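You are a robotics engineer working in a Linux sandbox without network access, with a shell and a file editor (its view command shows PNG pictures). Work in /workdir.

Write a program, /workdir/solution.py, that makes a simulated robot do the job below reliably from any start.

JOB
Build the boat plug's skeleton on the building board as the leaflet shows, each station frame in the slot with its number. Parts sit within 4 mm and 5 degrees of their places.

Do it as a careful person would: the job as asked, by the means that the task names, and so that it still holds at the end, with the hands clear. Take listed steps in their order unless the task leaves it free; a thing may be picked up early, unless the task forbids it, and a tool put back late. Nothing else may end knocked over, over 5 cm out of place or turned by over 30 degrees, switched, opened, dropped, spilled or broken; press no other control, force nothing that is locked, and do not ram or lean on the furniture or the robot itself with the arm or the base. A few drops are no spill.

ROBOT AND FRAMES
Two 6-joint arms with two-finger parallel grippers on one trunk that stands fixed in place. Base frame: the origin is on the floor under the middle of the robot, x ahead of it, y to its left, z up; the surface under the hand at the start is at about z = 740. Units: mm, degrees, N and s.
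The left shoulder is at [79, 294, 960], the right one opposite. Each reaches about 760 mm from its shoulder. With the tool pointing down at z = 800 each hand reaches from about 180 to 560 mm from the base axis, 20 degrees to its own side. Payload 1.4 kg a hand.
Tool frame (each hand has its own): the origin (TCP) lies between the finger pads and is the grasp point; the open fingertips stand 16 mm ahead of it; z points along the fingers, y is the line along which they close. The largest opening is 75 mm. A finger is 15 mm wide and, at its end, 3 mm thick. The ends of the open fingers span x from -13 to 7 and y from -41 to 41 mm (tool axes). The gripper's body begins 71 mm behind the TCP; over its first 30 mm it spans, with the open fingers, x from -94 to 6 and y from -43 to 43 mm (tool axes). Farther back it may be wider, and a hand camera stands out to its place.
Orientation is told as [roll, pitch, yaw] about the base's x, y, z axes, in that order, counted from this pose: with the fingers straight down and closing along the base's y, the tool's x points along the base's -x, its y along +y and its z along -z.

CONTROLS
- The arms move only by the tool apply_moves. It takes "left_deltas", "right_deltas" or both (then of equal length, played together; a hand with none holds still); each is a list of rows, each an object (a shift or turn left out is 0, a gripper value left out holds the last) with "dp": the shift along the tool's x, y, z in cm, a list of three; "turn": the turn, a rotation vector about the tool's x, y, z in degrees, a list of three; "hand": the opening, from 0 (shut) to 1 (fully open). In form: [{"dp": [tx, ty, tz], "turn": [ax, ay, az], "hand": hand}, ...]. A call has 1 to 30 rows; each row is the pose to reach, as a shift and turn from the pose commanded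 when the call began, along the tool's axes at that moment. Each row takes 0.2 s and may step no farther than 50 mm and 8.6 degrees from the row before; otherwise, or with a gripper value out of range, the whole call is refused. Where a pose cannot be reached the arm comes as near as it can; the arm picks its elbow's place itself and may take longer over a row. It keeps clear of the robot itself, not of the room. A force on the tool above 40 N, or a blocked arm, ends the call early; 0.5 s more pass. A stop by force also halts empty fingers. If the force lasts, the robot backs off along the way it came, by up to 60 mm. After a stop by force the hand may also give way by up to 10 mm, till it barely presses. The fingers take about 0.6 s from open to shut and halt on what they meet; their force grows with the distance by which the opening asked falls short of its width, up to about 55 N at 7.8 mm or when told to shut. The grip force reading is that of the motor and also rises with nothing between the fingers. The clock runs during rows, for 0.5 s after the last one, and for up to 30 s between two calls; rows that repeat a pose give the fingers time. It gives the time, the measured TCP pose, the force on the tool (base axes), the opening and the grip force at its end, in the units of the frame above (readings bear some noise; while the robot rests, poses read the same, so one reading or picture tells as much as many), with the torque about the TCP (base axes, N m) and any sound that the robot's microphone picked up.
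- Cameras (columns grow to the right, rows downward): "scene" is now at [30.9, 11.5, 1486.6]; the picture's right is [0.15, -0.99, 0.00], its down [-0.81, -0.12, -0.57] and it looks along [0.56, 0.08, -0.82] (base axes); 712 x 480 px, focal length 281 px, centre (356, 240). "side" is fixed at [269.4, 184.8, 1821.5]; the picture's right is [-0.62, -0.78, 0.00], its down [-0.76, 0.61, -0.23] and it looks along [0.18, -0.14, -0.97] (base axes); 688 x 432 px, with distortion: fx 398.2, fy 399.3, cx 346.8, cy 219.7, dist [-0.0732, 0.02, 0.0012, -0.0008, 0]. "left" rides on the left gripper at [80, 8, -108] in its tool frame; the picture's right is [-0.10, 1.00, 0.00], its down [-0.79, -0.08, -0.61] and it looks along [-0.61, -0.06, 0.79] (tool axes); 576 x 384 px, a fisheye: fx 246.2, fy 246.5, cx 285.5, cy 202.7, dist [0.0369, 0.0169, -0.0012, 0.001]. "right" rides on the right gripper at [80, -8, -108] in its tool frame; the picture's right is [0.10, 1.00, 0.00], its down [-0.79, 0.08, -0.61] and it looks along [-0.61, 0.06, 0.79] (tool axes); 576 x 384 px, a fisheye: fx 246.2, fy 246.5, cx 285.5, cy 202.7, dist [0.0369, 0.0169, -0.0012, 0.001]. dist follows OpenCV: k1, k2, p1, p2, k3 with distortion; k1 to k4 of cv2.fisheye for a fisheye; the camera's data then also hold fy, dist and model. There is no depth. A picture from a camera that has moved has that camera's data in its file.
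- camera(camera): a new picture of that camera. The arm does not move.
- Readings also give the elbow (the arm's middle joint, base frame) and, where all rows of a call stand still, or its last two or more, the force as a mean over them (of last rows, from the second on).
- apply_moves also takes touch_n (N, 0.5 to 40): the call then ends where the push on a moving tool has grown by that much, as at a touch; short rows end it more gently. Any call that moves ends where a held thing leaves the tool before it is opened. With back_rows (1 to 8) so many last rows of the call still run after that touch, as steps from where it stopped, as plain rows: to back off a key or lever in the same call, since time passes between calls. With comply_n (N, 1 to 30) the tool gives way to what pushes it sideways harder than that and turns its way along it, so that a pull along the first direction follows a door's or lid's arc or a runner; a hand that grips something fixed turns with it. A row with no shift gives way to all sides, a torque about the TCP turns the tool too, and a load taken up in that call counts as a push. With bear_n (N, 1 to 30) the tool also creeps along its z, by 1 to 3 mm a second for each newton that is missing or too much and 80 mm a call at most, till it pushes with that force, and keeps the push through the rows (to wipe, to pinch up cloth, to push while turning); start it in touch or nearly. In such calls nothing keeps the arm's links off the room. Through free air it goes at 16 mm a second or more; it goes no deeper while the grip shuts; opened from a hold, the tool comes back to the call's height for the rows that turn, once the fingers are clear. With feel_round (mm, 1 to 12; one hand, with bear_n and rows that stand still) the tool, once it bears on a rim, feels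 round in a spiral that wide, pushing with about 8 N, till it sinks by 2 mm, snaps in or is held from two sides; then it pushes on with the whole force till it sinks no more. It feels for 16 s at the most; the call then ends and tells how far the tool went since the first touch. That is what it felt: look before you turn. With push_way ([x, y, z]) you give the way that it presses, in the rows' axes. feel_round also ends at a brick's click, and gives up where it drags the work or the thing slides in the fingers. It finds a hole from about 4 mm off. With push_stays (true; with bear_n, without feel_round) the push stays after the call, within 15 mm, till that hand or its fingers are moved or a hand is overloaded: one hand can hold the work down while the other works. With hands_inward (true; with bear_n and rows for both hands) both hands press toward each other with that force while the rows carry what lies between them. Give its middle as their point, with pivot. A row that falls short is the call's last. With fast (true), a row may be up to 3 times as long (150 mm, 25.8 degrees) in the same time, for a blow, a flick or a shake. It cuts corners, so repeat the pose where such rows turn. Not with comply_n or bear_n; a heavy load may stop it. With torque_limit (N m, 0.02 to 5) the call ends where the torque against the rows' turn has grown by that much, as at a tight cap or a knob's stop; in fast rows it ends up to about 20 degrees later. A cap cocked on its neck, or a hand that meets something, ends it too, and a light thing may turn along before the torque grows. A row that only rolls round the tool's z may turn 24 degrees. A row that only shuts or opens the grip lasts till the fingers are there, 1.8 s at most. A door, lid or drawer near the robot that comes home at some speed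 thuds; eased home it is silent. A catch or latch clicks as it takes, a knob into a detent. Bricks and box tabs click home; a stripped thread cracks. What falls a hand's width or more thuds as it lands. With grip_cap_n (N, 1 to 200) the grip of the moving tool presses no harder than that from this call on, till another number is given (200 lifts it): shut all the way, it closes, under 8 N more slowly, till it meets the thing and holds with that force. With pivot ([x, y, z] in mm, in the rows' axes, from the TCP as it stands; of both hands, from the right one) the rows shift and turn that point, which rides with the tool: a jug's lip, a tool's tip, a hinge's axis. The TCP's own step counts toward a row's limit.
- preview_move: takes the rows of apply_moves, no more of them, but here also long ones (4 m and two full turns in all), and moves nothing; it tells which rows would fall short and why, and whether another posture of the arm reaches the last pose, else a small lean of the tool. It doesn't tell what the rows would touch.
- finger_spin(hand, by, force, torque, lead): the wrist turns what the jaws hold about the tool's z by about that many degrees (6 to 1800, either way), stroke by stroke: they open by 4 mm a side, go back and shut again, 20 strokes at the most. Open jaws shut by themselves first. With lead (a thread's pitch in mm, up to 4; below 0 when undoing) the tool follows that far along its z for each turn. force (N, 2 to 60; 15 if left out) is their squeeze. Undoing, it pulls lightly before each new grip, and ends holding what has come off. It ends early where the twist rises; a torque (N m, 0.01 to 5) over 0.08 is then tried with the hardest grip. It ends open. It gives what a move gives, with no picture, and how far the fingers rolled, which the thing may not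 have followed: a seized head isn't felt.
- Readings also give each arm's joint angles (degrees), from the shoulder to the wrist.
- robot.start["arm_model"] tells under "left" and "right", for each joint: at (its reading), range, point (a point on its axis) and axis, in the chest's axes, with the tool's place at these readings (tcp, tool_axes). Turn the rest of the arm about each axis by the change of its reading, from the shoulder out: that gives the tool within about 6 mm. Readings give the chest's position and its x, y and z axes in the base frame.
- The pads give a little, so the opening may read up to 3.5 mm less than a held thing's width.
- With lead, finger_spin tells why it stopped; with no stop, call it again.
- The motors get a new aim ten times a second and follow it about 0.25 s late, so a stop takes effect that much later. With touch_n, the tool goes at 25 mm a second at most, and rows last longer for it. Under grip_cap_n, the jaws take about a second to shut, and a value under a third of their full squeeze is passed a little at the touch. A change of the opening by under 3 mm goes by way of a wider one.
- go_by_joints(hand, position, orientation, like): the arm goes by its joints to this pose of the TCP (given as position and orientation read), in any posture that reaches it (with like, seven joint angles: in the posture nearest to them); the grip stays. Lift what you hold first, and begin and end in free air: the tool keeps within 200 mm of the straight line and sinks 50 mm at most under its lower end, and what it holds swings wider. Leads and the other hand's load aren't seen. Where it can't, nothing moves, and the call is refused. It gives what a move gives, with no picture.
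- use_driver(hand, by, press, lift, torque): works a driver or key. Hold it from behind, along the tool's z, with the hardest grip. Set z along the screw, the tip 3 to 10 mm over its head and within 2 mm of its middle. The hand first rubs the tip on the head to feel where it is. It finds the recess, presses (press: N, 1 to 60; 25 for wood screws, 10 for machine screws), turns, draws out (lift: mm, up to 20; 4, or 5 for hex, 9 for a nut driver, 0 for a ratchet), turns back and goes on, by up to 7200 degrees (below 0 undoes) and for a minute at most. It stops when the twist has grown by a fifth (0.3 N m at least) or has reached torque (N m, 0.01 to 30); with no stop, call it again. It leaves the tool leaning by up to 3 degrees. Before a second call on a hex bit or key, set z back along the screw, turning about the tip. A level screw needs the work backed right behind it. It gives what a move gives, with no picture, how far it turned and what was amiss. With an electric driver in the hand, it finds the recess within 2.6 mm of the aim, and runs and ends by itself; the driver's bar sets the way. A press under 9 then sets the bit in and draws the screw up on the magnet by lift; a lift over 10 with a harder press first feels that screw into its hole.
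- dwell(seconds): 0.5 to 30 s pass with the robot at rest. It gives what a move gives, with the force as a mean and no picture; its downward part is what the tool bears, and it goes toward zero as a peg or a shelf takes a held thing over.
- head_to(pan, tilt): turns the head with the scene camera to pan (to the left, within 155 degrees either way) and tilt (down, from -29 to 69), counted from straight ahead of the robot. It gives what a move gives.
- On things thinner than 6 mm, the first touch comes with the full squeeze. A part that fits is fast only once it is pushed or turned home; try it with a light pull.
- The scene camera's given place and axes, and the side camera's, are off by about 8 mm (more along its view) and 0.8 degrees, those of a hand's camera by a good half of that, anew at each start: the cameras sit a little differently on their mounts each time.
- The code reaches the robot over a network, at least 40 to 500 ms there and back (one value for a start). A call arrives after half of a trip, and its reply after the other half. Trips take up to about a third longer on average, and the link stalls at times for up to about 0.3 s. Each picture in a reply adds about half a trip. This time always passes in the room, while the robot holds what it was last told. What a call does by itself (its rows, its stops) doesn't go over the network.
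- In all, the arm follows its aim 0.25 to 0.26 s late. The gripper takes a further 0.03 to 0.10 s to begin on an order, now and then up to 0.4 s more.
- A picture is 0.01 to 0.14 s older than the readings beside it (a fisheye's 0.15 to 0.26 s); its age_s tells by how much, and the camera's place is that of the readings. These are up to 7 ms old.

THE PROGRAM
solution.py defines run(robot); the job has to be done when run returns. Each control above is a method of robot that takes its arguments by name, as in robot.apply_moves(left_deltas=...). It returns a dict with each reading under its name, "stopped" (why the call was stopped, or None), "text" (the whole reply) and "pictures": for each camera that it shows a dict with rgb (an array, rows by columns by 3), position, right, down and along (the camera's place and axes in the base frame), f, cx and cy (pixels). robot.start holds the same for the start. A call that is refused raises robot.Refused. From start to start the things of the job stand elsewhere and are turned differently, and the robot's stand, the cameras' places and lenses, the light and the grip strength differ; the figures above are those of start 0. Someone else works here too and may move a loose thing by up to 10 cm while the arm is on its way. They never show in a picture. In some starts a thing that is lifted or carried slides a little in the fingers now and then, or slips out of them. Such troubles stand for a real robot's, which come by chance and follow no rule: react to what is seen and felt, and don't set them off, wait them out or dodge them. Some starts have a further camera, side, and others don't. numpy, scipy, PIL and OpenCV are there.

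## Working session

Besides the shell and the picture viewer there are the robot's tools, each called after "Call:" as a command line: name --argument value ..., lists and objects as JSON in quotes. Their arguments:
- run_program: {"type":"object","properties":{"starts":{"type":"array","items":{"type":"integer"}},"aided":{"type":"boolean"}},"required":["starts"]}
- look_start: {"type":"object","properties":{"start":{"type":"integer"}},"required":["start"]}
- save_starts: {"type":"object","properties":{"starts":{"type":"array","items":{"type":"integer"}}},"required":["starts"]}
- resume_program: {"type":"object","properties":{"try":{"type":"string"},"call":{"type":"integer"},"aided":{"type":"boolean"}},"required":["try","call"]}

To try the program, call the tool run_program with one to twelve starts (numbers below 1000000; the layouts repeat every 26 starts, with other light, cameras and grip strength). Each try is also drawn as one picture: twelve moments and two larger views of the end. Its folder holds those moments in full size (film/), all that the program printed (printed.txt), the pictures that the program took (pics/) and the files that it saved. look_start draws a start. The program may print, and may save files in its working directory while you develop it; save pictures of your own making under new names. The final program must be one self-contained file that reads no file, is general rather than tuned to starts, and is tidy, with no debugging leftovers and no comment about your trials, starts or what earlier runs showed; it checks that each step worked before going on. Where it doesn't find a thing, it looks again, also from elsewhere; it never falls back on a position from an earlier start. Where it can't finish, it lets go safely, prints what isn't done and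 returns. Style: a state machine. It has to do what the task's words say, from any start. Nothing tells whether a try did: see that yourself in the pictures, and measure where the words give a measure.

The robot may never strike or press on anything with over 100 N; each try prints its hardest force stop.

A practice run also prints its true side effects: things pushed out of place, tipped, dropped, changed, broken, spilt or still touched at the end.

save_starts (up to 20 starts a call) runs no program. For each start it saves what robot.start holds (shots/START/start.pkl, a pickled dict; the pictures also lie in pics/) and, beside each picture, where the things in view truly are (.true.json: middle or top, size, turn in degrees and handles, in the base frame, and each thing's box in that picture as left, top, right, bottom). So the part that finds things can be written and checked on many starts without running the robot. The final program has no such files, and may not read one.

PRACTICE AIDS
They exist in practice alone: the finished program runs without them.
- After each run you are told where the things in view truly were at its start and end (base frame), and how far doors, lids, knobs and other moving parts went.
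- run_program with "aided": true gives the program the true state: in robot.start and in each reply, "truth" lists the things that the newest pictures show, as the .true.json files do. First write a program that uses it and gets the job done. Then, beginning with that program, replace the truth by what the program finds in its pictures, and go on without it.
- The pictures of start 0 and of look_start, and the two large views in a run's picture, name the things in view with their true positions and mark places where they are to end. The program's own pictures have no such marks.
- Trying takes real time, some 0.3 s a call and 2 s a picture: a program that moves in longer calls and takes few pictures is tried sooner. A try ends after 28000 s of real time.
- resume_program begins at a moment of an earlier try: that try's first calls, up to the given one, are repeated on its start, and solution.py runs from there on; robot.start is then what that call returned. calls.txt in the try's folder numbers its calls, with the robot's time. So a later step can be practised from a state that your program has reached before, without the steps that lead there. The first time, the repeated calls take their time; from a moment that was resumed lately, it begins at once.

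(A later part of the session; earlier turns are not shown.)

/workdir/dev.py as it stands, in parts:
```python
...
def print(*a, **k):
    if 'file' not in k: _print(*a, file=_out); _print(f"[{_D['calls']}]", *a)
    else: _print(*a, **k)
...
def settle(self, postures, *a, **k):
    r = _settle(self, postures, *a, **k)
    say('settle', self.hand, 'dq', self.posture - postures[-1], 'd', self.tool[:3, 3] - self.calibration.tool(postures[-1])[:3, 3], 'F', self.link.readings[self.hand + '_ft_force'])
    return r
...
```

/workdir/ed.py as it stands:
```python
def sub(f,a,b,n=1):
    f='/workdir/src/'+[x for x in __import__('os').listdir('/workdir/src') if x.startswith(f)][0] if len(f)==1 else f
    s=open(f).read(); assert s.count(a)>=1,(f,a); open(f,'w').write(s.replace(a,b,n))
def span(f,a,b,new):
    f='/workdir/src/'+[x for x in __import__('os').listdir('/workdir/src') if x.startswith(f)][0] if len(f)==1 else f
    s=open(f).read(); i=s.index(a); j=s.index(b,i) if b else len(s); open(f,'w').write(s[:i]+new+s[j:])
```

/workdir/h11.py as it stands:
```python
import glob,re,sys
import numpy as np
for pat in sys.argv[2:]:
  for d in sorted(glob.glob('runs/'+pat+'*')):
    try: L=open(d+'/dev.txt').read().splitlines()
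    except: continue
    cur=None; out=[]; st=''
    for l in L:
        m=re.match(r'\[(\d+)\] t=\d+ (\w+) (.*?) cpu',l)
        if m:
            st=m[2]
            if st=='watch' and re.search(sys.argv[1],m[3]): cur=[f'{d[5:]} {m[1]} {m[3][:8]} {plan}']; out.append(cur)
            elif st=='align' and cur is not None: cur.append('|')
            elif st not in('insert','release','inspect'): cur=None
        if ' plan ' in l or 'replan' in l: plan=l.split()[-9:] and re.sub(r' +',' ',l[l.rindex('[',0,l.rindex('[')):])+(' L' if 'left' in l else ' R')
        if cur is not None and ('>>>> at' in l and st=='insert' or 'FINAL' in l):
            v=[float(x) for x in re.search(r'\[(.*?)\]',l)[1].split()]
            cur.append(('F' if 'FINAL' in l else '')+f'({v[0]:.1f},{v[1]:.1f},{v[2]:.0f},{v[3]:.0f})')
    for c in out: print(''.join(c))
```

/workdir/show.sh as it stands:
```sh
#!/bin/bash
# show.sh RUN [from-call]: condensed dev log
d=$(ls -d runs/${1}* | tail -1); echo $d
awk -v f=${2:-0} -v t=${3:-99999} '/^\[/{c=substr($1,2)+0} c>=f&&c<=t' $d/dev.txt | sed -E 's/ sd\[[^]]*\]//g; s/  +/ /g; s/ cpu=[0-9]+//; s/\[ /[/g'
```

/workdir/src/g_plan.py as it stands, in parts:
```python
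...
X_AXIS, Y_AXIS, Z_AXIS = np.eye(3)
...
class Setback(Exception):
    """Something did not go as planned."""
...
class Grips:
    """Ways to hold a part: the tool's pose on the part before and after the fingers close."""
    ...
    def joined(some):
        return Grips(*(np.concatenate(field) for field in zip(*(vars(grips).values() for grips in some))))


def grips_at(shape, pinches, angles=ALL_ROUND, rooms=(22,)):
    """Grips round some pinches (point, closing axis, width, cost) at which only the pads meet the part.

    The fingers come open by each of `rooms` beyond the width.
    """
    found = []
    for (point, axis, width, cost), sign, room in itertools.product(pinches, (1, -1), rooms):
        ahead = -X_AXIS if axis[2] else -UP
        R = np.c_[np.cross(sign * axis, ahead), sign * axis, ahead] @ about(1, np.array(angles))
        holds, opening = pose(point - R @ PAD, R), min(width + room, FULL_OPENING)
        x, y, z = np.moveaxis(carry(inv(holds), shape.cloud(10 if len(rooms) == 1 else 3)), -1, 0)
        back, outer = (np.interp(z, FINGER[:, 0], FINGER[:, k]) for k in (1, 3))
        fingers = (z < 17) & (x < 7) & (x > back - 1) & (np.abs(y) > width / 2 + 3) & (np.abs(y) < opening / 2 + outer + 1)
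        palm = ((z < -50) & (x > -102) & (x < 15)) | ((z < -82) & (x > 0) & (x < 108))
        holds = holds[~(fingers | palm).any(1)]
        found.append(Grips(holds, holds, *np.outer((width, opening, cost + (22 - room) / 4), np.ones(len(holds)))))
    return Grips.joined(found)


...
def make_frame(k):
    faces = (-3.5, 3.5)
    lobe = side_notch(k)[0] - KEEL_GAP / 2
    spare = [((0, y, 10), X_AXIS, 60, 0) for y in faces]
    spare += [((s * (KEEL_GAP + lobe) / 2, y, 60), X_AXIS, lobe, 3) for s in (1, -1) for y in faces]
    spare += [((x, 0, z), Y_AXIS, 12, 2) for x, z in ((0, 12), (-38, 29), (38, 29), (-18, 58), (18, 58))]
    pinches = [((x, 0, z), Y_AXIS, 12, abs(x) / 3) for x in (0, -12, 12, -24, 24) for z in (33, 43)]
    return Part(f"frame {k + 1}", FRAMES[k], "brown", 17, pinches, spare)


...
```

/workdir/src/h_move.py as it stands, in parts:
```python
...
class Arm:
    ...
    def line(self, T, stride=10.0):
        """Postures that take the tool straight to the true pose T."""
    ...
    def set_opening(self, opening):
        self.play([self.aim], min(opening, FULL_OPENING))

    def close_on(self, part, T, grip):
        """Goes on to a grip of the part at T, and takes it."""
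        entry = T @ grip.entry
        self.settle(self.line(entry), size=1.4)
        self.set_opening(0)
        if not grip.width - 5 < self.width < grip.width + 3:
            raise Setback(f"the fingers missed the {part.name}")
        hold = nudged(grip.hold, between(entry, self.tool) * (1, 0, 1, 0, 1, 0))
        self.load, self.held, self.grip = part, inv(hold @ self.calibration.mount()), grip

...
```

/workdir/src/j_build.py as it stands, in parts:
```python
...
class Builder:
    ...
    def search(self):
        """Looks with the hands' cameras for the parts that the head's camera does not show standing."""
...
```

```bash
cd /workdir; ./show.sh 027_start1 188 290 | grep -vE "^ p[0-9]+ (board|find|side)|calibrate|read_racks|choose|survey|VARIANT" | cut -c1-200 | head -70; cat h11.py | head -0; python3 h11.py 'batten|stringer|fin|rudder' 027 | cut -c1-420
```

```text
runs/027_start1
 plan frame 3 right 11.5 final [547 -404 799][0 -40 0] [545 18 807][0 -40 0]
[189] t=369 approach frame 3 real=492
 p191 confirm frame 3 0.71/141 [-1.32 0.2 -0.43 -0.11 -0.04 0.27]
[191] t=373 grasp frame 3 real=496
 settle right dq [0.11 0.03 0.15 -0.1 0.02 -0.03] d [-0.5 1.02 -0.86] F [0.9, -0.8, -0.3]
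 p196 load 0.57/234 [0.01 -0.65 -0.23 -0.85 -0.1 -0.3 ]
 TRUTH third st est-true [-2.7 -1.2 -0.8] tilt 1 1.0 yaw -0.2 w 11.5
[196] t=382 carry frame 3 real=504
 STOPPED stopped in row 3 (right hand): the held thing left the tool
Setback: stopped in row 3 (right hand): the held thing left the tool.
[198] t=387 recover frame 3 real=510
[206] t=398 search real=520
 likely frame 3 16 [(array([346.5 , -226.69, 746.24]), array([-0., -1., -0.]))]
[227] t=434 examine real=563
 likely frame 3 16 [(array([345.64, -226.05, 746.21]), array([-0., 1., -0.]))]
 PINPOINT frame 3 17 48 best [0.88 0.88 0.19 0.18] (array([346.41, -225.69, 747.68]), array([-0.01, -1. , -0. ]), 'TRUTH third st est-true [-1.7 0.5 1.7] tilt 90 90.0 yaw -13.1')
[241] t=467 review real=597
 p243 seated bow block 0.96/60 [0.28 0.4 -0.43 0.38 -0.21 0.24]
 p243 seated stern block 0.92/42 [-0.29 0.95 0.19 0.51 0.4 0.34]
 p243 seated frame 1 0.88/97 [0.22 0.43 0.5 0.46 -0.12 0.21]
 p243 seated frame 2 0.85/141 [-0.11 -0.18 0.15 -0.21 0.07 0.06]
 plan frame 3 right 44.3 PASS [357 35 980][-44 -60 52] [353 -254 760][0 -10 -76] [389 20 957][50 42 -23]
[243] t=478 approach frame 3 real=607
 p246 confirm frame 3 0.90/455 [0.7 0.17 -0.7 -0.37 -0.18 -0.07]
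[246] t=485 grasp frame 3 real=613
 settle right dq [-0.13 -1.1 -0.54 3.37 -1.48 0.2 ] d [-6.81 2.74 7.42] F [2.9, 0.6, 28.6]
 STOPPED stopped in row 1 (right hand): the force on the tool passed its limit at 40 N (the readings are from after the stop)
Setback: stopped in row 1 (right hand): the force on the tool passed its limit at 40 N (the readings are from after the stop).
[249] t=491 recover frame 3 real=618
[257] t=501 search real=628
[257] t=501 review real=628
 p260 seated bow block 0.96/60 [0.33 0.47 -0.37 0.24 -0.17 0.1 ]
 p260 seated stern block 0.95/41 [-0.24 0.42 -0.07 0.26 0.16 0.21]
 p260 seated frame 1 0.88/97 [0.27 0.15 0.25 0.25 -0.05 0.11]
 p260 seated frame 2 0.88/137 [-0.25 -0.14 -0.01 -0.37 0.29 0.23]
 plan frame 3 right 48.3 PASS [357 35 980][-44 -60 52] [354 -254 760][0 -10 -76] [389 20 957][50 42 -23]
[260] t=507 approach frame 3 real=634
 p263 confirm frame 3 0.90/461 [-0.84 0.1 1.39 -0.09 -0.07 -0.01]
[263] t=514 grasp frame 3 real=640
 settle right dq [-0.05 -1.44 -0.24 2.48 -1.75 -0.53] d [-4.96 4.18 8.13] F [-4.1, -1.2, 28.4]
 STOPPED stopped in row 1 (right hand): the force on the tool passed its limit at 40 N (the readings are from after the stop)
Setback: stopped in row 1 (right hand): the force on the tool passed its limit at 40 N (the readings are from after the stop).
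[266] t=520 recover frame 3 real=644
[274] t=531 search real=653
[274] t=531 review real=653
 p277 seated bow block 0.96/59 [0.23 0.45 -0.52 0.21 0.2 0.27]
 p277 seated stern block 0.92/43 [-0.16 0.54 -0. 0.39 0.42 0.15]
 p277 seated frame 1 0.89/97 [0.26 0.01 0.46 0.33 -0.23 0.01]
 p277 seated frame 2 0.87/131 [-0.08 0.07 -0.04 -0.16 0.03 0.12]
 plan frame 3 right 51.5 PASS [357 47 972][-69 -52 62] [354 -256 760][0 10 -76] [389 20 957][50 42 -23]
[277] t=536 approach frame 3 real=660
 p280 confirm frame 3 0.89/382 [0.48 -0.54 0.64 -0.02 0.18 -0.05]
[280] t=543 grasp frame 3 real=666
 settle right dq [0.06 -0.07 0.1 0.1 0.05 0.01] d [-0.98 0.2 0.08] F [0.2, 0.0, -0.1]
 p285 load 0.83/560 [-0.02 0. 0.45 0.02 0.11 0. ]
 TRUTH third st est-true [-1.1 1. 1.8] tilt 90 90.5 yaw -33.1 w 59.2
[285] t=552 carry frame 3 real=674
[286] t=557 hand_over frame 3 real=681
 p287 load 0.80/496 [-0. -0. 0.07 0.01 0.01 0.03]
 TRUTH third st est-true [-0.6 2.1 2.4] tilt 56 56.0 yaw 15.5 w 59.2
 settle left dq [0.06 0.06 0.09 0.15 0.19 -0. ] d [-0.39 0.67 -1.41] F [0.1, 0.2, 0.5]
 p302 load 0.74/251 [-0.03 -0.07 0.04 -0.17 -0.02 -0.07]
 TRUTH third st est-true [2.7 0.4 2.7] tilt 56 56.3 yaw 17.2 w 11.5
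 replan left 2.6 final [546 18 808][0 -30 0]
027_start1 437 stringer [ 590 -119 817][ 0 -40 76] R|(1.1,-1.4,-0,0)|(1.6,0.4,0,0)|(1.0,-0.2,0,0)F(0.4,-0.8,0,0)
027_start1 484 stringer [500 92 816][ 0 -10 82] L|(1.0,-1.1,17,1)(0.3,-1.3,0,0)|(1.2,0.1,6,-0)(-0.1,1.8,1,0)|(0.2,13.3,29,2)(0.6,-1.8,0,0)F(0.0,-1.4,0,-0)
027_start1 535 keel bat [ 552 -119 829][ 0 -40 90] R|(0.7,-0.8,6,-3)(-0.1,4.5,0,0)(0.2,-1.0,-0,-0)|(0.8,2.3,0,0)(0.9,2.1,1,0)(0.7,1.0,2,1)|(1.4,1.3,0,0)|(0.8,2.0,0,0)(0.3,1.8,0,0)|(0.6,1.4,-0,-0)|(0.6,1.5,-0,0)F(0.2,1.5,-0,0)
027_start1 618 rudder [551 151 856][ 1 -50 -90] L|(-0.3,0.4,2,-1)(0.7,-2.9,1,0)|(-1.4,0.2,12,-1)(1.3,-1.6,-2,-1)F(0.5,-2.2,1,-0)
027_start1 674 fin [550 -22 878][ 1 40 -89] R|(0.5,0.7,-1,0)(1.1,4.3,-1,2)|(0.6,1.4,-1,2)F(-0.8,1.4,-1,-0)
027_start20 321 stringer [547 163 816][ 0 -10 -81] L|(-0.2,0.6,6,-0)(1.4,-0.1,-0,-0)|(-0.1,-0.1,10,-0)(1.3,-0.2,-0,-0)|(-0.1,-0.2,3,-0)(1.6,-0.7,-0,-0)F(0.1,-0.7,0,-0)
027_start20 375 stringer [446 146 816][ 0 0 82] L|(-0.0,-1.4,5,-0)(-0.3,-0.6,1,-0)|(0.6,-0.8,5,-0)(-0.2,0.6,1,0)|(-0.5,-0.1,5,-0)(-0.0,0.3,1,0)F(-0.2,0.2,1,-0)
027_start20 426 keel bat [497 -68 831][ 0 -15 90] R|(1.2,-2.5,10,-1)(0.2,-1.1,11,-1)(0.8,1.5,13,-0)(0.7,1.1,10,-2)(0.2,0.6,9,-2)|(0.9,0.3,0,0)|(0.9,1.1,3,-0)(0.0,0.1,0,0)|(-0.6,-0.6,0,0)|(-0.5,-1.1,0,0)|(-0.1,-0.7,1,-1)|(1.8,3.3,4,-2)(0.0,-0.2,0,0)F(0.1,-0.1,-0,-0)
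027_start20 517 rudder [498 194 858][ 1 -30 90] L|(-0.9,0.2,1,1)|(0.5,-0.7,0,0)F(-0.0,0.7,-0,1)
027_start20 554 fin [498 37 878][ 1 -40 90] R|(-0.0,0.3,-0,2)|(0.2,1.4,-0,2)F(0.4,1.9,-1,1)
```

```bash
cd /workdir && cat > e35.py <<'E'
from ed import *
span('g','''        fingers = (z < 17)''','''    return Grips.joined(found)''','''        gaps = np.maximum.reduce([z - 16, x - 6, back - x, np.abs(y) - opening / 2 - outer])
        gaps = np.where(np.abs(y) > width / 2 + 3, gaps, np.inf).min(1)
        palm = ((z < -50) & (x > -102) & (x < 15)) | ((z < -82) & (x > 0) & (x < 108))
        free, costs = (gaps > 1) & ~palm.any(1), cost + (22 - room) / 4 + np.maximum(5 - gaps, 0)
        found.append(Grips(holds, holds, np.full(len(holds), width), np.full(len(holds), opening), costs)[free])
''')
sub('g','spare = [((0, y, 10), X_AXIS, 60, 0) for y in faces]','spare = [((0, y, z), X_AXIS, 60, 0) for y in faces for z in (6, 10)]')
sub('h','''        self.settle(self.line(entry), size=1.4)
        self.set_opening(0)''','''        if self.settle(self.line(entry), size=1.4) > 6:
            self.aim = self.posture
            raise Setback(f"the fingers do not get round the {part.name}")
        self.set_opening(0)''')
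E
python3 e35.py; grep -h -A1 -E "^\[.* grasp " runs/02[047]*/dev.txt | grep settle | python3 -c "
import sys,re,numpy as np
v=[np.linalg.norm([float(x) for x in re.search(r' d \[(.*?)\]',l)[1].split()]) for l in sys.stdin]; print(len(v),np.sort(v)[::-1][:14].round(1))"; cat h4.py; for s in 4 11 22; do grep -E "PINPOINT|Setback" runs/024_start$s/dev.txt | tail -4 | cut -c1-210; grep -E "^\[.* choose" runs/024_start$s/dev.txt | tail -2; done
```

```text
205 [10.4 10.4  5.4  5.2  5.   4.3  4.2  4.1  3.9  3.7  3.6  3.5  3.4  3.2]
exec(open('rp.py').read())
run='019_start0'
V=[]
for c in (187,181,183,214):
    b,v=view(run,c)
    if isinstance(v,HandView): v.sight_board()
    V.append(v)
bench=b.bench; part=bench.parts[4]; part.pose=None
T=bench.pinpoint(part,V,bench.likely_poses(part,V))
pickle.dump(T,open('v/T.pkl','wb'))
def _desc(T):
    e = Rotation.from_matrix(T[:3, :3] @ DOWN).as_euler('xyz', degrees=True); return f'{T[:3, 3].round().astype(int)}{e.round().astype(int)}'
part.pose,part.fallen=T,True
P=b.planner(part); print(T.round(2)); print(bench.board[:3,3],[r[:3,3] for r in bench.racks],bench.area)
g=part.spare_grips; g=g[g.width>20]
c=P.calibrations['right']; tools=T@g.entry
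q,m=c.joints(tools); r=reach_costs(c,part,T,tools,False)
for n in range(len(m)):
    if lean_of(tools[n])<90 and g.opening[n]!=69: print(g.width[n].round(),_desc(tools[n]),lean_of(tools[n]).round(),q[n].round(),m[n].round(),r[n].round())
cv2.imwrite('v/a.png',np.hstack([cv2.resize(V[0].picture.rgb[::-1,::-1,::-1],None,fx=1.5,fy=1.5),cv2.resize(V[1].picture.rgb[::-1,::-1,::-1],None,fx=1.5,fy=1.5)]))
    PINPOINT bow block 17 144 best [0.8  0.8  0.79 0.33] (array([ 502.03, -246.33,  785.26]), array([-0.  ,  0.25,  0.97]), 'TRUTH bow bloc est-true [ 0.1 -0.2  0.3] tilt 15 14.6 yaw 0.3')
Setback: no grip reaches the bow block.
    PINPOINT bow block 17 144 best [0.8  0.8  0.79 0.28] (array([ 501.98, -246.35,  785.3 ]), array([-0.  ,  0.25,  0.97]), 'TRUTH bow bloc est-true [ 0.  -0.2  0.3] tilt 15 14.6 yaw 0.3')
Setback: no grip reaches the bow block.
[207] t=432 choose  cpu=93 real=562
[207] t=432 choose  cpu=93 real=562
    PINPOINT stringer 17 144 best [0.88 0.88 0.88 0.88] (array([399.49,   2.7 , 756.17]), array([-0.52,  0.01,  0.86]), 'TRUTH curved s est-true [-0.5  0.3  0.2] tilt 31 31.0 yaw 0.4')
Setback: no grip reaches the stringer.
    PINPOINT stringer 17 144 best [0.87 0.87 0.85 0.84] (array([399.53,   2.73, 756.17]), array([-0.52,  0.01,  0.86]), 'TRUTH curved s est-true [-0.5  0.3  0.2] tilt 31 31.0 yaw 0.4')
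Setback: no grip reaches the stringer.
[545] t=1234 choose  cpu=152 real=1553
[547] t=1247 choose  cpu=152 real=1562
    PINPOINT rudder 17 84 best [0.77 0.77 0.57 0.57] (array([565.48, 174.07, 843.13]), array([-0.05, -0.16,  0.99]), 'TRUTH rudder est-true [ 1.   0.  -0.9] tilt 10 9.9 yaw -0.7')
Setback: no grip reaches the rudder.
    PINPOINT rudder 17 60 best [0.77 0.77 0.58 0.51] (array([565.5 , 174.  , 843.32]), array([-0.05, -0.16,  0.99]), 'TRUTH rudder est-true [ 1.  -0.  -0.7] tilt 10 9.8 yaw -0.7')
Setback: no grip reaches the rudder.
[685] t=1585 choose  cpu=158 real=1896
[687] t=1594 choose  cpu=158 real=1902
```

```bash
cd /workdir && ls && wc -l src/*.py && cat build.py && cat ed.py
```

```text
Pbatten.pkl
Pboard.pkl
Pbow.pkl
Pfin.pkl
Pfing.pkl
Pfing2.pkl
Pfing3.pkl
Pframes.pkl
Pframes2.pkl
Prudder.pkl
Pstern.pkl
Pstringer.pkl
base.py
build.py
calib13.pkl
cam.py
col.npy
col.py
col2.py
dev.py
e1.py
e30.py
e31.py
e32.py
e33.py
e34.py
e35.py
ed.py
explore.py
fin.py
h1.py
h10.py
h11.py
h12.py
h13.py
h2.py
h3.py
h4.py
h5.py
h6.py
h7.py
h8.py
h9.py
kin.py
lib.py
lib2.py
mdl.py
mont.py
moves.py
old
pics
poses.pkl
pv.py
q3.py
rp.py
runs
shots
show.sh
solution.py
src
src_v017
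src_v018
src_v019
src_v020
src_v024
start0
summ.py
sv.py
tab.py
v
views.pkl
views.py
x11.py
x12.py
x3.py
x4.py
xd.py
xd1.py
    81 src/a_geom.py
    95 src/b_mesh.py
    91 src/c_parts.py
   287 src/d_see.py
   186 src/e_arm.py
   195 src/f_find.py
   380 src/g_plan.py
   303 src/h_move.py
   352 src/i_bench.py
   426 src/j_build.py
  2396 total
"""build.py final | dev [extra.py] [--resume RUN CALL STATE[:AS]]"""
import sys,glob,pickle,base64,zlib,re
a=sys.argv[1:]
s=''.join(open(f).read() for f in sorted(glob.glob('/workdir/src/*.py')))
if a[0]=='dev':
    res=None
    if '--resume' in a:
        i=a.index('--resume'); run,call,state=a[i+1:i+4]; a=a[:i]
        snaps=pickle.load(open(glob.glob(f'/workdir/runs/{run}*/log.pkl')[0],'rb'))[1]
        blob=[v for k,v in snaps.items() if k==(int(call),state.split(':')[0])][0]
        res=(int(call),state.split(':')[-1],base64.b64encode(zlib.compress(blob)).decode())
    s+=open('/workdir/dev.py').read()+f'\nRESUME={res!r}\n'
    for f in a[1:]: s+=open(f).read()
    s+='''
for _n in [n for n in "begin survey calibrate read_racks choose approach grasp carry watch align insert release set_down recover search inspect finish examine review hand_over put_back experiment".split() if hasattr(Builder,n)]: _state(_n)
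'''
open('/workdir/solution.py','w').write(s)
compile(s,'solution.py','exec'); print(len(s.splitlines()),'lines')
def sub(f,a,b,n=1):
    f='/workdir/src/'+[x for x in __import__('os').listdir('/workdir/src') if x.startswith(f)][0] if len(f)==1 else f
    s=open(f).read(); assert s.count(a)>=1,(f,a); open(f,'w').write(s.replace(a,b,n))
def span(f,a,b,new):
    f='/workdir/src/'+[x for x in __import__('os').listdir('/workdir/src') if x.startswith(f)][0] if len(f)==1 else f
    s=open(f).read(); i=s.index(a); j=s.index(b,i) if b else len(s); open(f,'w').write(s[:i]+new+s[j:])
```

```bash
cd /workdir && cat src/g_plan.py
```

```text
# ---------------------------------------------------------------------------
# Parts, grips and planning
# ---------------------------------------------------------------------------

X_AXIS, Y_AXIS, Z_AXIS = np.eye(3)
ALL_ROUND = range(-180, 180, 10)
PAD = np.array([0.0, 0.0, 9.0])
FULL_OPENING, MEETING_GAP = 75.0, 110.0
DECK = (166, 436, 852)
GAPS = (2, 6, 12, 24)
GAP_COSTS = np.array([np.inf, 7, 2.5, 0.5, 0])


class Setback(Exception):
    """Something did not go as planned."""


@dataclasses.dataclass
class Grips:
    """Ways to hold a part: the tool's pose on the part before and after the fingers close."""

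    entry: np.ndarray
    hold: np.ndarray
    width: np.ndarray
    opening: np.ndarray
    cost: np.ndarray

    def __getitem__(self, index):
        return Grips(*(field[index] for field in vars(self).values()))

    @staticmethod
    def joined(some):
        return Grips(*(np.concatenate(field) for field in zip(*(vars(grips).values() for grips in some))))


def grips_at(shape, pinches, angles=ALL_ROUND, rooms=(22,)):
    """Grips round some pinches (point, closing axis, width, cost) at which only the pads meet the part.

    The fingers come open by each of `rooms` beyond the width.
    """
    found = []
    for (point, axis, width, cost), sign, room in itertools.product(pinches, (1, -1), rooms):
        ahead = -X_AXIS if axis[2] else -UP
        R = np.c_[np.cross(sign * axis, ahead), sign * axis, ahead] @ about(1, np.array(angles))
        holds, opening = pose(point - R @ PAD, R), min(width + room, FULL_OPENING)
        x, y, z = np.moveaxis(carry(inv(holds), shape.cloud(10 if len(rooms) == 1 else 3)), -1, 0)
        back, outer = (np.interp(z, FINGER[:, 0], FINGER[:, k]) for k in (1, 3))
        gaps = np.maximum.reduce([z - 16, x - 6, back - x, np.abs(y) - opening / 2 - outer])
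        gaps = np.where(np.abs(y) > width / 2 + 3, gaps, np.inf).min(1)
        palm = ((z < -50) & (x > -102) & (x < 15)) | ((z < -82) & (x > 0) & (x < 108))
        free, costs = (gaps > 1) & ~palm.any(1), cost + (22 - room) / 4 + np.maximum(5 - gaps, 0)
        found.append(Grips(holds, holds, np.full(len(holds), width), np.full(len(holds), opening), costs)[free])
    return Grips.joined(found)


def askew(grips, T, turns):
    """Grips that come at a free-standing part a little off square; it turns to the pads as they close."""
    pads = grips.hold[:, :3, :] @ np.r_[PAD, 1]
    upright = np.tile(T[2, :3], (len(pads), 1))
    level = unit(np.cross(grips.hold[:, :3, 1], upright))
    variants = []
    for axes, angle in [(upright, a) for a in turns] + [(level, a) for a in (-21, -14, -7, 7, 14, 21)]:
        R = Rotation.from_rotvec(axes * angle, degrees=True).as_matrix()
        entry = pose(pads - (R @ pads[..., None])[..., 0], R) @ grips.hold
        wider, cost = (0.7 * abs(angle), abs(angle) / 5) if axes is upright else (0, angle ** 2 / 50)
        variants.append(dataclasses.replace(grips, entry=entry, cost=grips.cost + 3 + cost,
                                            opening=np.minimum(grips.opening + wider, FULL_OPENING)))
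    return Grips.joined(variants)


class Part:
    """A part of the kit. `pose` is where it was last seen; `depth` is how far it goes into its seat.

    Its `grips` can put it into the seat; its `spare_grips` only pick it up when it has fallen over.
    """

    def __init__(self, name, shape, colour, depth, pinches, spare_pinches, angles=ALL_ROUND):
        self.name, self.shape, self.colour, self.depth = name, shape, colour, depth
        self.grips = grips_at(shape, pinches, angles)
        self.spare_grips = grips_at(shape, spare_pinches, rooms=(22, 9))
        self.foot = shape.vertices[shape.vertices[:, 2] < 0.1]
        self.slender, self.flat = shape.high[1] > 100, pinches[0][2] < 20
        self.pose, self.slotted, self.seated, self.fallen = None, False, False, False
        self.failed_entries, self.misses = [], 0

    def slide(self, distance):
        """The step by which a slender part slides along its own length."""
        bend = STRINGER_BEND * (self.shape is STRINGER)
        return np.array([-bend * distance ** 2, distance, 0, 0, 0, math.degrees(2 * bend * distance)])

    def distrust(self, grips):
        """What these grips cost for being like some that have failed."""
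        return sum(4 * (np.abs(grips.entry - entry) < (0.3, 0.3, 0.3, 10)).all((1, 2)) for entry in self.failed_entries)


def make_frame(k):
    faces = (-3.5, 3.5)
    lobe = side_notch(k)[0] - KEEL_GAP / 2
    spare = [((0, y, z), X_AXIS, 60, 0) for y in faces for z in (6, 10)]
    spare += [((s * (KEEL_GAP + lobe) / 2, y, 60), X_AXIS, lobe, 3) for s in (1, -1) for y in faces]
    spare += [((x, 0, z), Y_AXIS, 12, 2) for x, z in ((0, 12), (-38, 29), (38, 29), (-18, 58), (18, 58))]
    pinches = [((x, 0, z), Y_AXIS, 12, abs(x) / 3) for x in (0, -12, 12, -24, 24) for z in (33, 43)]
    return Part(f"frame {k + 1}", FRAMES[k], "brown", 17, pinches, spare)


def make_strips():
    """The two stringers and the keel batten."""
    stops, leans, faces = np.arange(-124, 125, 4), range(-60, 61, 5), (-3, 3)
    across = {y: unit(np.array([1, 2 * STRINGER_BEND * y, 0])) for y in stops}
    pinches = [((-STRINGER_BEND * y * y, y, z), across[y], 12, abs(y) / 20 + (z - 9)) for y in stops for z in (9, 11.5)]
    spare = [((x - STRINGER_BEND * y * y, y, 7), Z_AXIS, 14, abs(y) / 20) for y in stops[::6] for x in faces]
    strips = [Part("stringer", STRINGER, "pine", 31, pinches, spare, leans) for _ in range(2)]
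    pinches = [((0, y, z), X_AXIS, 12, abs(y) / 20 + (z - 12) / 3) for y in stops for z in (12, 17) if abs(y) + 8 * z < 230]
    heights = {y: np.interp(y, *BATTEN_TOP.T) for y in (-110, -80, -55, -5, 34, 60, 85, 110)}
    spare = [((x, y, h / 2), Z_AXIS, h, abs(y) / 20) for y, h in heights.items() for x in faces]
    spare += [((0, y, 6), X_AXIS, 12, abs(y) / 20) for y in heights]
    return strips + [Part("keel batten", BATTEN, "mahogany", 28, pinches, spare, leans)]


def make_parts():
    faces = (-3.5, 3.5)
    bow = Part("bow block", BOW, "green", 17, [((0, -8.1, z), Y_AXIS, 50, abs(z - 36) / 4) for z in (34, 38, 43)],
               [((0, y, 9), X_AXIS, 27.6, 0) for y in (-6, 6)] + [((x, 0, 9), Y_AXIS, 34, 0) for x in (-5, 5)]
               + [((0, 8, 33), Z_AXIS, 66, 4)])
    stern = Part("stern block", STERN, "green", 17,
                 [((x, 0, z), Y_AXIS, 30, abs(x) / 10) for x in (0, -20, 20) for z in (36, 44)],
                 [((0, y, 9), X_AXIS, 50, 0) for y in (-6, 6)] + [((0, y, 33), Z_AXIS, 65, 4) for y in (-4, 4)]
                 + [((x, 0, z), Y_AXIS, 30, 1) for x, z in ((0, 11), (-36, 30), (36, 30))])
    rudder = Part("rudder", RUDDER, "blue", 12, [((0, y, z), X_AXIS, 12, abs(y) / 8) for y in (3, 8) for z in (18, 26)],
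                  [((x, 11, 21), Z_AXIS, 42, 0) for x in faces] + [((x, 0, 7), Y_AXIS, 37.8, 0) for x in faces])
    fin = Part("fin", FIN, "red", 12, [((0, y, z), X_AXIS, 12, abs(y) / 8) for y in (0, -12, 12, 24) for z in (22, 32)],
               [((x, y, 27.5), Z_AXIS, 55, abs(y) / 20) for x in faces for y in (-2, 12, 26)])
    return [bow, stern, *map(make_frame, range(len(FRAMES))), *make_strips(), rudder, fin]


@dataclasses.dataclass(eq=False)
class Step:
    """A place to fill with one of some parts. It is told in the frame of the board, or of the part in `base`."""

    choice: list
    place: np.ndarray
    base: "Step" = None
    filled: Part = None


def make_steps(parts):
    """The leaflet's steps in their order."""
    bow, stern, *frames, first, second, batten, rudder, fin = parts
    notch, keel = SLOT_FLOOR + SIDE_NOTCH, Step([batten], pose((0, 0, SLOT_FLOOR + KEEL_NOTCH)))
    return [Step([bow], pose((0, BOW_POCKET, SLOT_FLOOR))), Step([stern], pose((0, STERN_POCKET, SLOT_FLOOR))),
            *(Step([frame], pose((0, y, SLOT_FLOOR))) for frame, y in zip(frames, STATIONS)),
            Step([first, second], pose((55.9, -1.3, notch), (0, 0, -2.97))),
            Step([first, second], pose((-55.9, -1.3, notch), (0, 0, 182.97))),
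            keel, Step([rudder], pose((0, np.mean(RUDDER_PINS), 14)), keel),
            Step([fin], pose((0, np.mean(FIN_PINS), 28)), keel)]


class Obstacles:
    """Height maps of what stands on the table, grown by each of the gaps."""

    def __init__(self, things):
        top = np.zeros(GRID_SIZE, np.float32)
        for shape, T in things:
            points = carry(T, shape.cloud(1.5 if shape is not LEAFLET else 4))
            np.maximum.at(top, cells(points), points[:, 2].astype(np.float32))
        self.heights = np.dstack([grown(top, gap) + gap for gap in GAPS])

    def room(self, points, floor=TABLE + 0.9):
        """For each cloud of points, how many of the gaps it keeps."""
        clear = (points[..., 2:] > self.heights[cells(points)]).all(-2).sum(-1)
        return clear * (points[..., 2].min(-1) > floor)

    def rise(self, points):
        """For each cloud of points, how far it has to rise to keep the widest gap."""
        ground = np.where(points[..., 0] < DECK[0] + 35, DECK[2], TABLE) + GAPS[-1]
        return (np.maximum(ground, self.heights[cells(points)][..., -1]) + 1 - points[..., 2]).max(-1)


def body_room(points):
    """As Obstacles.room, for the robot's own deck and the feet of its arms."""
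    x, y, z = points[..., 0], np.abs(points[..., 1]), points[..., 2]
    deck = np.maximum.reduce([x - DECK[0], y - DECK[1], z - DECK[2]])
    feet = np.maximum(np.hypot(x - 60, y - 300) - 62, z - 1040)
    return np.searchsorted(GAPS, np.minimum(deck, feet).min(-1))


def lift_height(part, T, tools):
    """How far the tool rises from a grip to have its tips above the part, or the part out of its seat."""
    top = carry(T, part.shape.vertices)[:, 2].max()
    return np.maximum(top - tools[..., 2, :] @ (0, 0, 16, 1) + 16, part.depth + 14)


def hovering(part, T, tools):
    """The poses, clear of the part, from which the open fingers go straight on to these."""
    return backed(tools, np.minimum(lift_height(part, T, tools) / np.maximum(-tools[..., 2, 2], 0.1), 90))


def lean_of(T):
    """The angle between a tool's or a camera's z and straight down."""
    return np.degrees(np.arccos(np.clip(-T[..., 2, 2], -1, 1)))


def reach_costs(calibration, part, T, tools):
    """What it costs the arm to get to these tool poses; infinite where it cannot."""
    postures, margin = calibration.joints(tools)
    for clear in (shifted(tools, UP * lift_height(part, T, tools)[..., None]), hovering(part, T, tools)):
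        margin = np.minimum(margin, calibration.joints(clear)[1] + 2)
    lean, gaze = lean_of(tools), lean_of(tools @ calibration.nominal)
    cost = 0.4 * np.maximum(14 - margin, 0) + 0.03 * lean + 0.3 * np.maximum(lean - 42, 0) + 0.08 * np.maximum(gaze - 52, 0)
    cost += 0.02 * np.maximum(54 - postures[..., 2], 0) ** 2
    return np.where((margin > 3) & (lean < 82), cost, np.inf)


def with_room(cost, calibration, tools, openings, obstacles):
    """The costs of some tool poses, with those of tight room round the gripper added."""
    for opening in np.unique(openings[np.isfinite(cost)]):
        cloud = gripper_cloud(opening)
        chosen = np.flatnonzero(np.isfinite(cost) & (openings == opening))
        for some in np.array_split(chosen, 1 + len(chosen) // 200):
            as_read = forward(calibration.side, calibration.joints(tools[some])[0])
            cost[some] += GAP_COSTS[obstacles.room(carry(tools[some], cloud))]
            cost[some] += GAP_COSTS[body_room(carry(as_read, cloud))] / 2
    return cost


@dataclasses.dataclass
class Plan:
    """One move of a part: to its seat (`final`), to a spot on the table, or into the other hand's `next_grip`."""

    cost: float
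    hand: str
    part: Part
    grip: Grips
    target: np.ndarray
    final: bool = False
    next_grip: Grips = None


def cheapest(plans):
    return min((plan for plan in plans if plan and np.isfinite(plan.cost)), key=lambda plan: plan.cost, default=None)


class Planner:
    """Chooses the hand and grip for a part and, where one grip will not do, a way to change grips."""

    RELAY_COST, MEETING_COST = 14, 36

    def __init__(self, calibrations, part, goal, obstacles, area):
        self.calibrations, self.part, self.goal = calibrations, part, goal
        self.obstacles, self.area = obstacles, area

    def leaving(self, hand, grips, T):
        calibration, tools = self.calibrations[hand], T @ grips.hold
        return with_room(reach_costs(calibration, self.part, T, tools), calibration, tools,
                         np.minimum(grips.width + 12, grips.opening), self.obstacles)

    def taking(self, hand, grips, T):
        calibration, tools = self.calibrations[hand], T @ grips.entry
        cost = grips.cost + self.part.distrust(grips) + reach_costs(calibration, self.part, T, tools)
        return with_room(cost, calibration, tools, grips.opening, self.obstacles)

    def plan(self):
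        """The cheapest plan from where the part lies, or None."""
        part, best = self.part, None
        choices = [part.grips]
        if not part.slotted and not part.fallen:
            turns = () if part.shape is BOW else (-40, -20, 20, 40)
            choices.append(askew(part.grips[::3 if part.slender else 1], part.pose, turns))
        for grips in choices + [part.spare_grips] * part.fallen:
            if best is None or best.cost > 2.5 * self.RELAY_COST:
                takings = {hand: (grips, self.taking(hand, grips, part.pose)) for hand in SIDES}
                best = cheapest([best, self.onward(takings, grips is not part.spare_grips)])
        return best

    def onward(self, takings, to_seat):
        """The cheapest plan that starts with one of these grips, given for each hand with their costs."""
        takings = {hand: (grips[np.isfinite(cost)], cost[np.isfinite(cost)])
                   for hand, (grips, cost) in takings.items() if np.isfinite(cost).any()}
        best = cheapest(self.seatings(takings)) if to_seat else None
        for least, plans in ((self.RELAY_COST + 4, self.relays), (self.MEETING_COST + 8, self.meetings)):
            if takings and (best is None or best.cost > least):
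                best = cheapest([best, *plans(takings)])
        return best

    def seatings(self, takings):
        for hand, (grips, cost) in takings.items():
            cost = cost + self.leaving(hand, grips, self.goal)
            yield Plan(cost.min(), hand, self.part, grips[cost.argmin()], self.goal, True)

    def spots(self):
        """Upright poses of the part on free table, with the cost of tight room."""
        (x0, y0), (x1, y1) = self.area
        shape = self.part.shape
        grid = np.stack(np.meshgrid(np.arange(x0, x1, 10), np.arange(y0, y1, 20), np.arange(0, 360, 15)), -1).reshape(-1, 3)
        poses = pose(np.c_[grid[:, :2], np.full(len(grid), TABLE)], about(2, grid[:, 2] + yaw_of(self.goal)))
        corners = carry(poses, list(itertools.product(*zip(shape.low, shape.high))))[..., :2]
        poses = poses[((corners > (x0, y0)) & (corners < (x1, y1))).all((1, 2))]
        poses = np.random.default_rng(0).permutation(poses)[:5000]
        room = np.concatenate([self.obstacles.room(carry(some, shape.cloud(10)), 0)
                               for some in np.array_split(poses, 20)])
        return poses[room > 1], 1.5 * GAP_COSTS[room[room > 1]]

    @staticmethod
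    def shortlist(grips, cost, count=18):
        """The cheapest grips, mixed from those that face one way and the other."""
        facing = np.round(grips.hold[:, :3, 1] * 0.8) @ (1, 3, 9) + 27 * np.round(grips.hold[:, :3, 2] * 1.3) @ (1, 5, 25)
        order = np.argsort(cost)
        rank = np.array([np.sum(facing[order[:n]] == facing[k]) for n, k in enumerate(order[:600])])
        chosen = order[:600][np.argsort(cost[order[:600]] + 0.8 * rank)[:count]]
        chosen = chosen[np.isfinite(cost[chosen])]
        return grips[chosen], cost[chosen]

    def relays(self, takings):
        part, (spots, spot_cost) = self.part, self.spots()
        firsts = {hand: self.shortlist(*taking) for hand, taking in takings.items()}
        seconds = {hand: self.shortlist(part.grips, part.grips.cost + self.leaving(hand, part.grips, self.goal))
                   for hand in SIDES}
        seconds = {hand: choice for hand, choice in seconds.items() if len(choice[1])}
        if not seconds or not len(spots):
            return []
        rough = spot_cost + sum(
            np.min([(cost + reach_costs(self.calibrations[hand], part, spots[0], spots[:, None] @ grips.hold)).min(1)
                    for hand, (grips, cost) in choices.items()], 0) for choices in (firsts, seconds))
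        plans = []
        for n in np.argsort(rough)[:60]:
            if not np.isfinite(rough[n]) or (plans and rough[n] + self.RELAY_COST > min(p.cost for p in plans)):
                break
            rest = min((cost - grips.cost + self.taking(hand, grips, spots[n])).min()
                       for hand, (grips, cost) in seconds.items())
            for hand, (grips, cost) in firsts.items():
                cost = cost + self.leaving(hand, grips, spots[n]) + rest + spot_cost[n] + self.RELAY_COST
                plans.append(Plan(cost.min(), hand, part, grips[cost.argmin()], spots[n]))
        return plans

    def meetings(self, takings):
        """Plans that pass the part to the other hand in the air."""
        part = self.part
        standing = np.where(lean_of(part.grips.hold) < 45, self.RELAY_COST + 6, np.inf)
        for hand, taking in takings.items():
            seconds = part.grips[::7 if part.slender else 1]
            rest = part.grips.cost + np.minimum(self.leaving(OTHER_HAND[hand], part.grips, self.goal), standing)
            rest = rest[::7 if part.slender else 1]
            seconds, rest = seconds[np.isfinite(rest)], rest[np.isfinite(rest)]
            clouds = carry(seconds.hold, gripper_cloud(seconds.opening[0]))
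            firsts, costs = self.shortlist(*taking, 10)
            for n, cost in enumerate(costs):
                grip = firsts[n]
                held = cKDTree(carry(grip.hold, gripper_cloud(round(grip.width + 5))))
                apart = held.query(clouds, distance_upper_bound=30)[0].min(1)
                wrists = np.linalg.norm((backed(seconds.hold, 170) - backed(grip.hold, 170))[:, :3, 3], axis=1)
                close = 2 * GAP_COSTS[np.searchsorted(GAPS, apart - 4) * (wrists > 200)]
                yield self.meeting(hand, grip, *self.shortlist(seconds, cost + rest + close + self.MEETING_COST))

    def meeting(self, hand, grip, seconds, costs):
        """The best place for one hand to hold the part out, and the other to take it by one of `seconds`."""
        giver, taker = self.calibrations[hand], self.calibrations[OTHER_HAND[hand]]
        draws = np.random.default_rng(0).uniform((270, -90, 890, -85, -60, -170), (420, 90, 990, 30, 50, 60), (1500, 6))
        tools = tool_pose(draws[:, :3], draws[:, 3:] * (giver.side, 1, giver.side))
        poses, others = tools @ inv(grip.hold), (tools @ inv(grip.hold))[:, None] @ seconds.hold

        def strain(calibration, T):
            margin = np.minimum(calibration.joints(T)[1], calibration.joints(backed(T, MEETING_GAP))[1] + 5)
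            return np.where(margin > 8, 0.3 * np.maximum(25 - margin, 0) + (lean_of(T) / 40) ** 2, np.inf)

        def way_in(calibration, T):
            return np.linspace(park_posture(calibration.side), calibration.joints(backed(T, MEETING_GAP))[0], 10)

        total = costs + strain(giver, tools)[:, None] + strain(taker, others)
        for n, k in zip(*np.unravel_index(np.argsort(total, axis=None)[:60], total.shape)):
            if not np.isfinite(total[n, k]):
                break
            points = np.r_[carry(poses[n], self.part.shape.cloud(10)), carry(tools[n], gripper_cloud(FULL_OPENING)),
                           carry(others[n, k], gripper_cloud(FULL_OPENING))]
            sides = ((giver, tools[n]), (taker, others[n, k]))
            gap = min(arms_gap(a.side, way_in(a, A), b.joints(B)[0]).min() for (a, A), (b, B) in (sides, sides[::-1]))
            if gap > 0 and min(self.obstacles.room(points), body_room(points)) == len(GAPS):
                return Plan(total[n, k], hand, self.part, grip, poses[n], next_grip=seconds[k])
        return None
```

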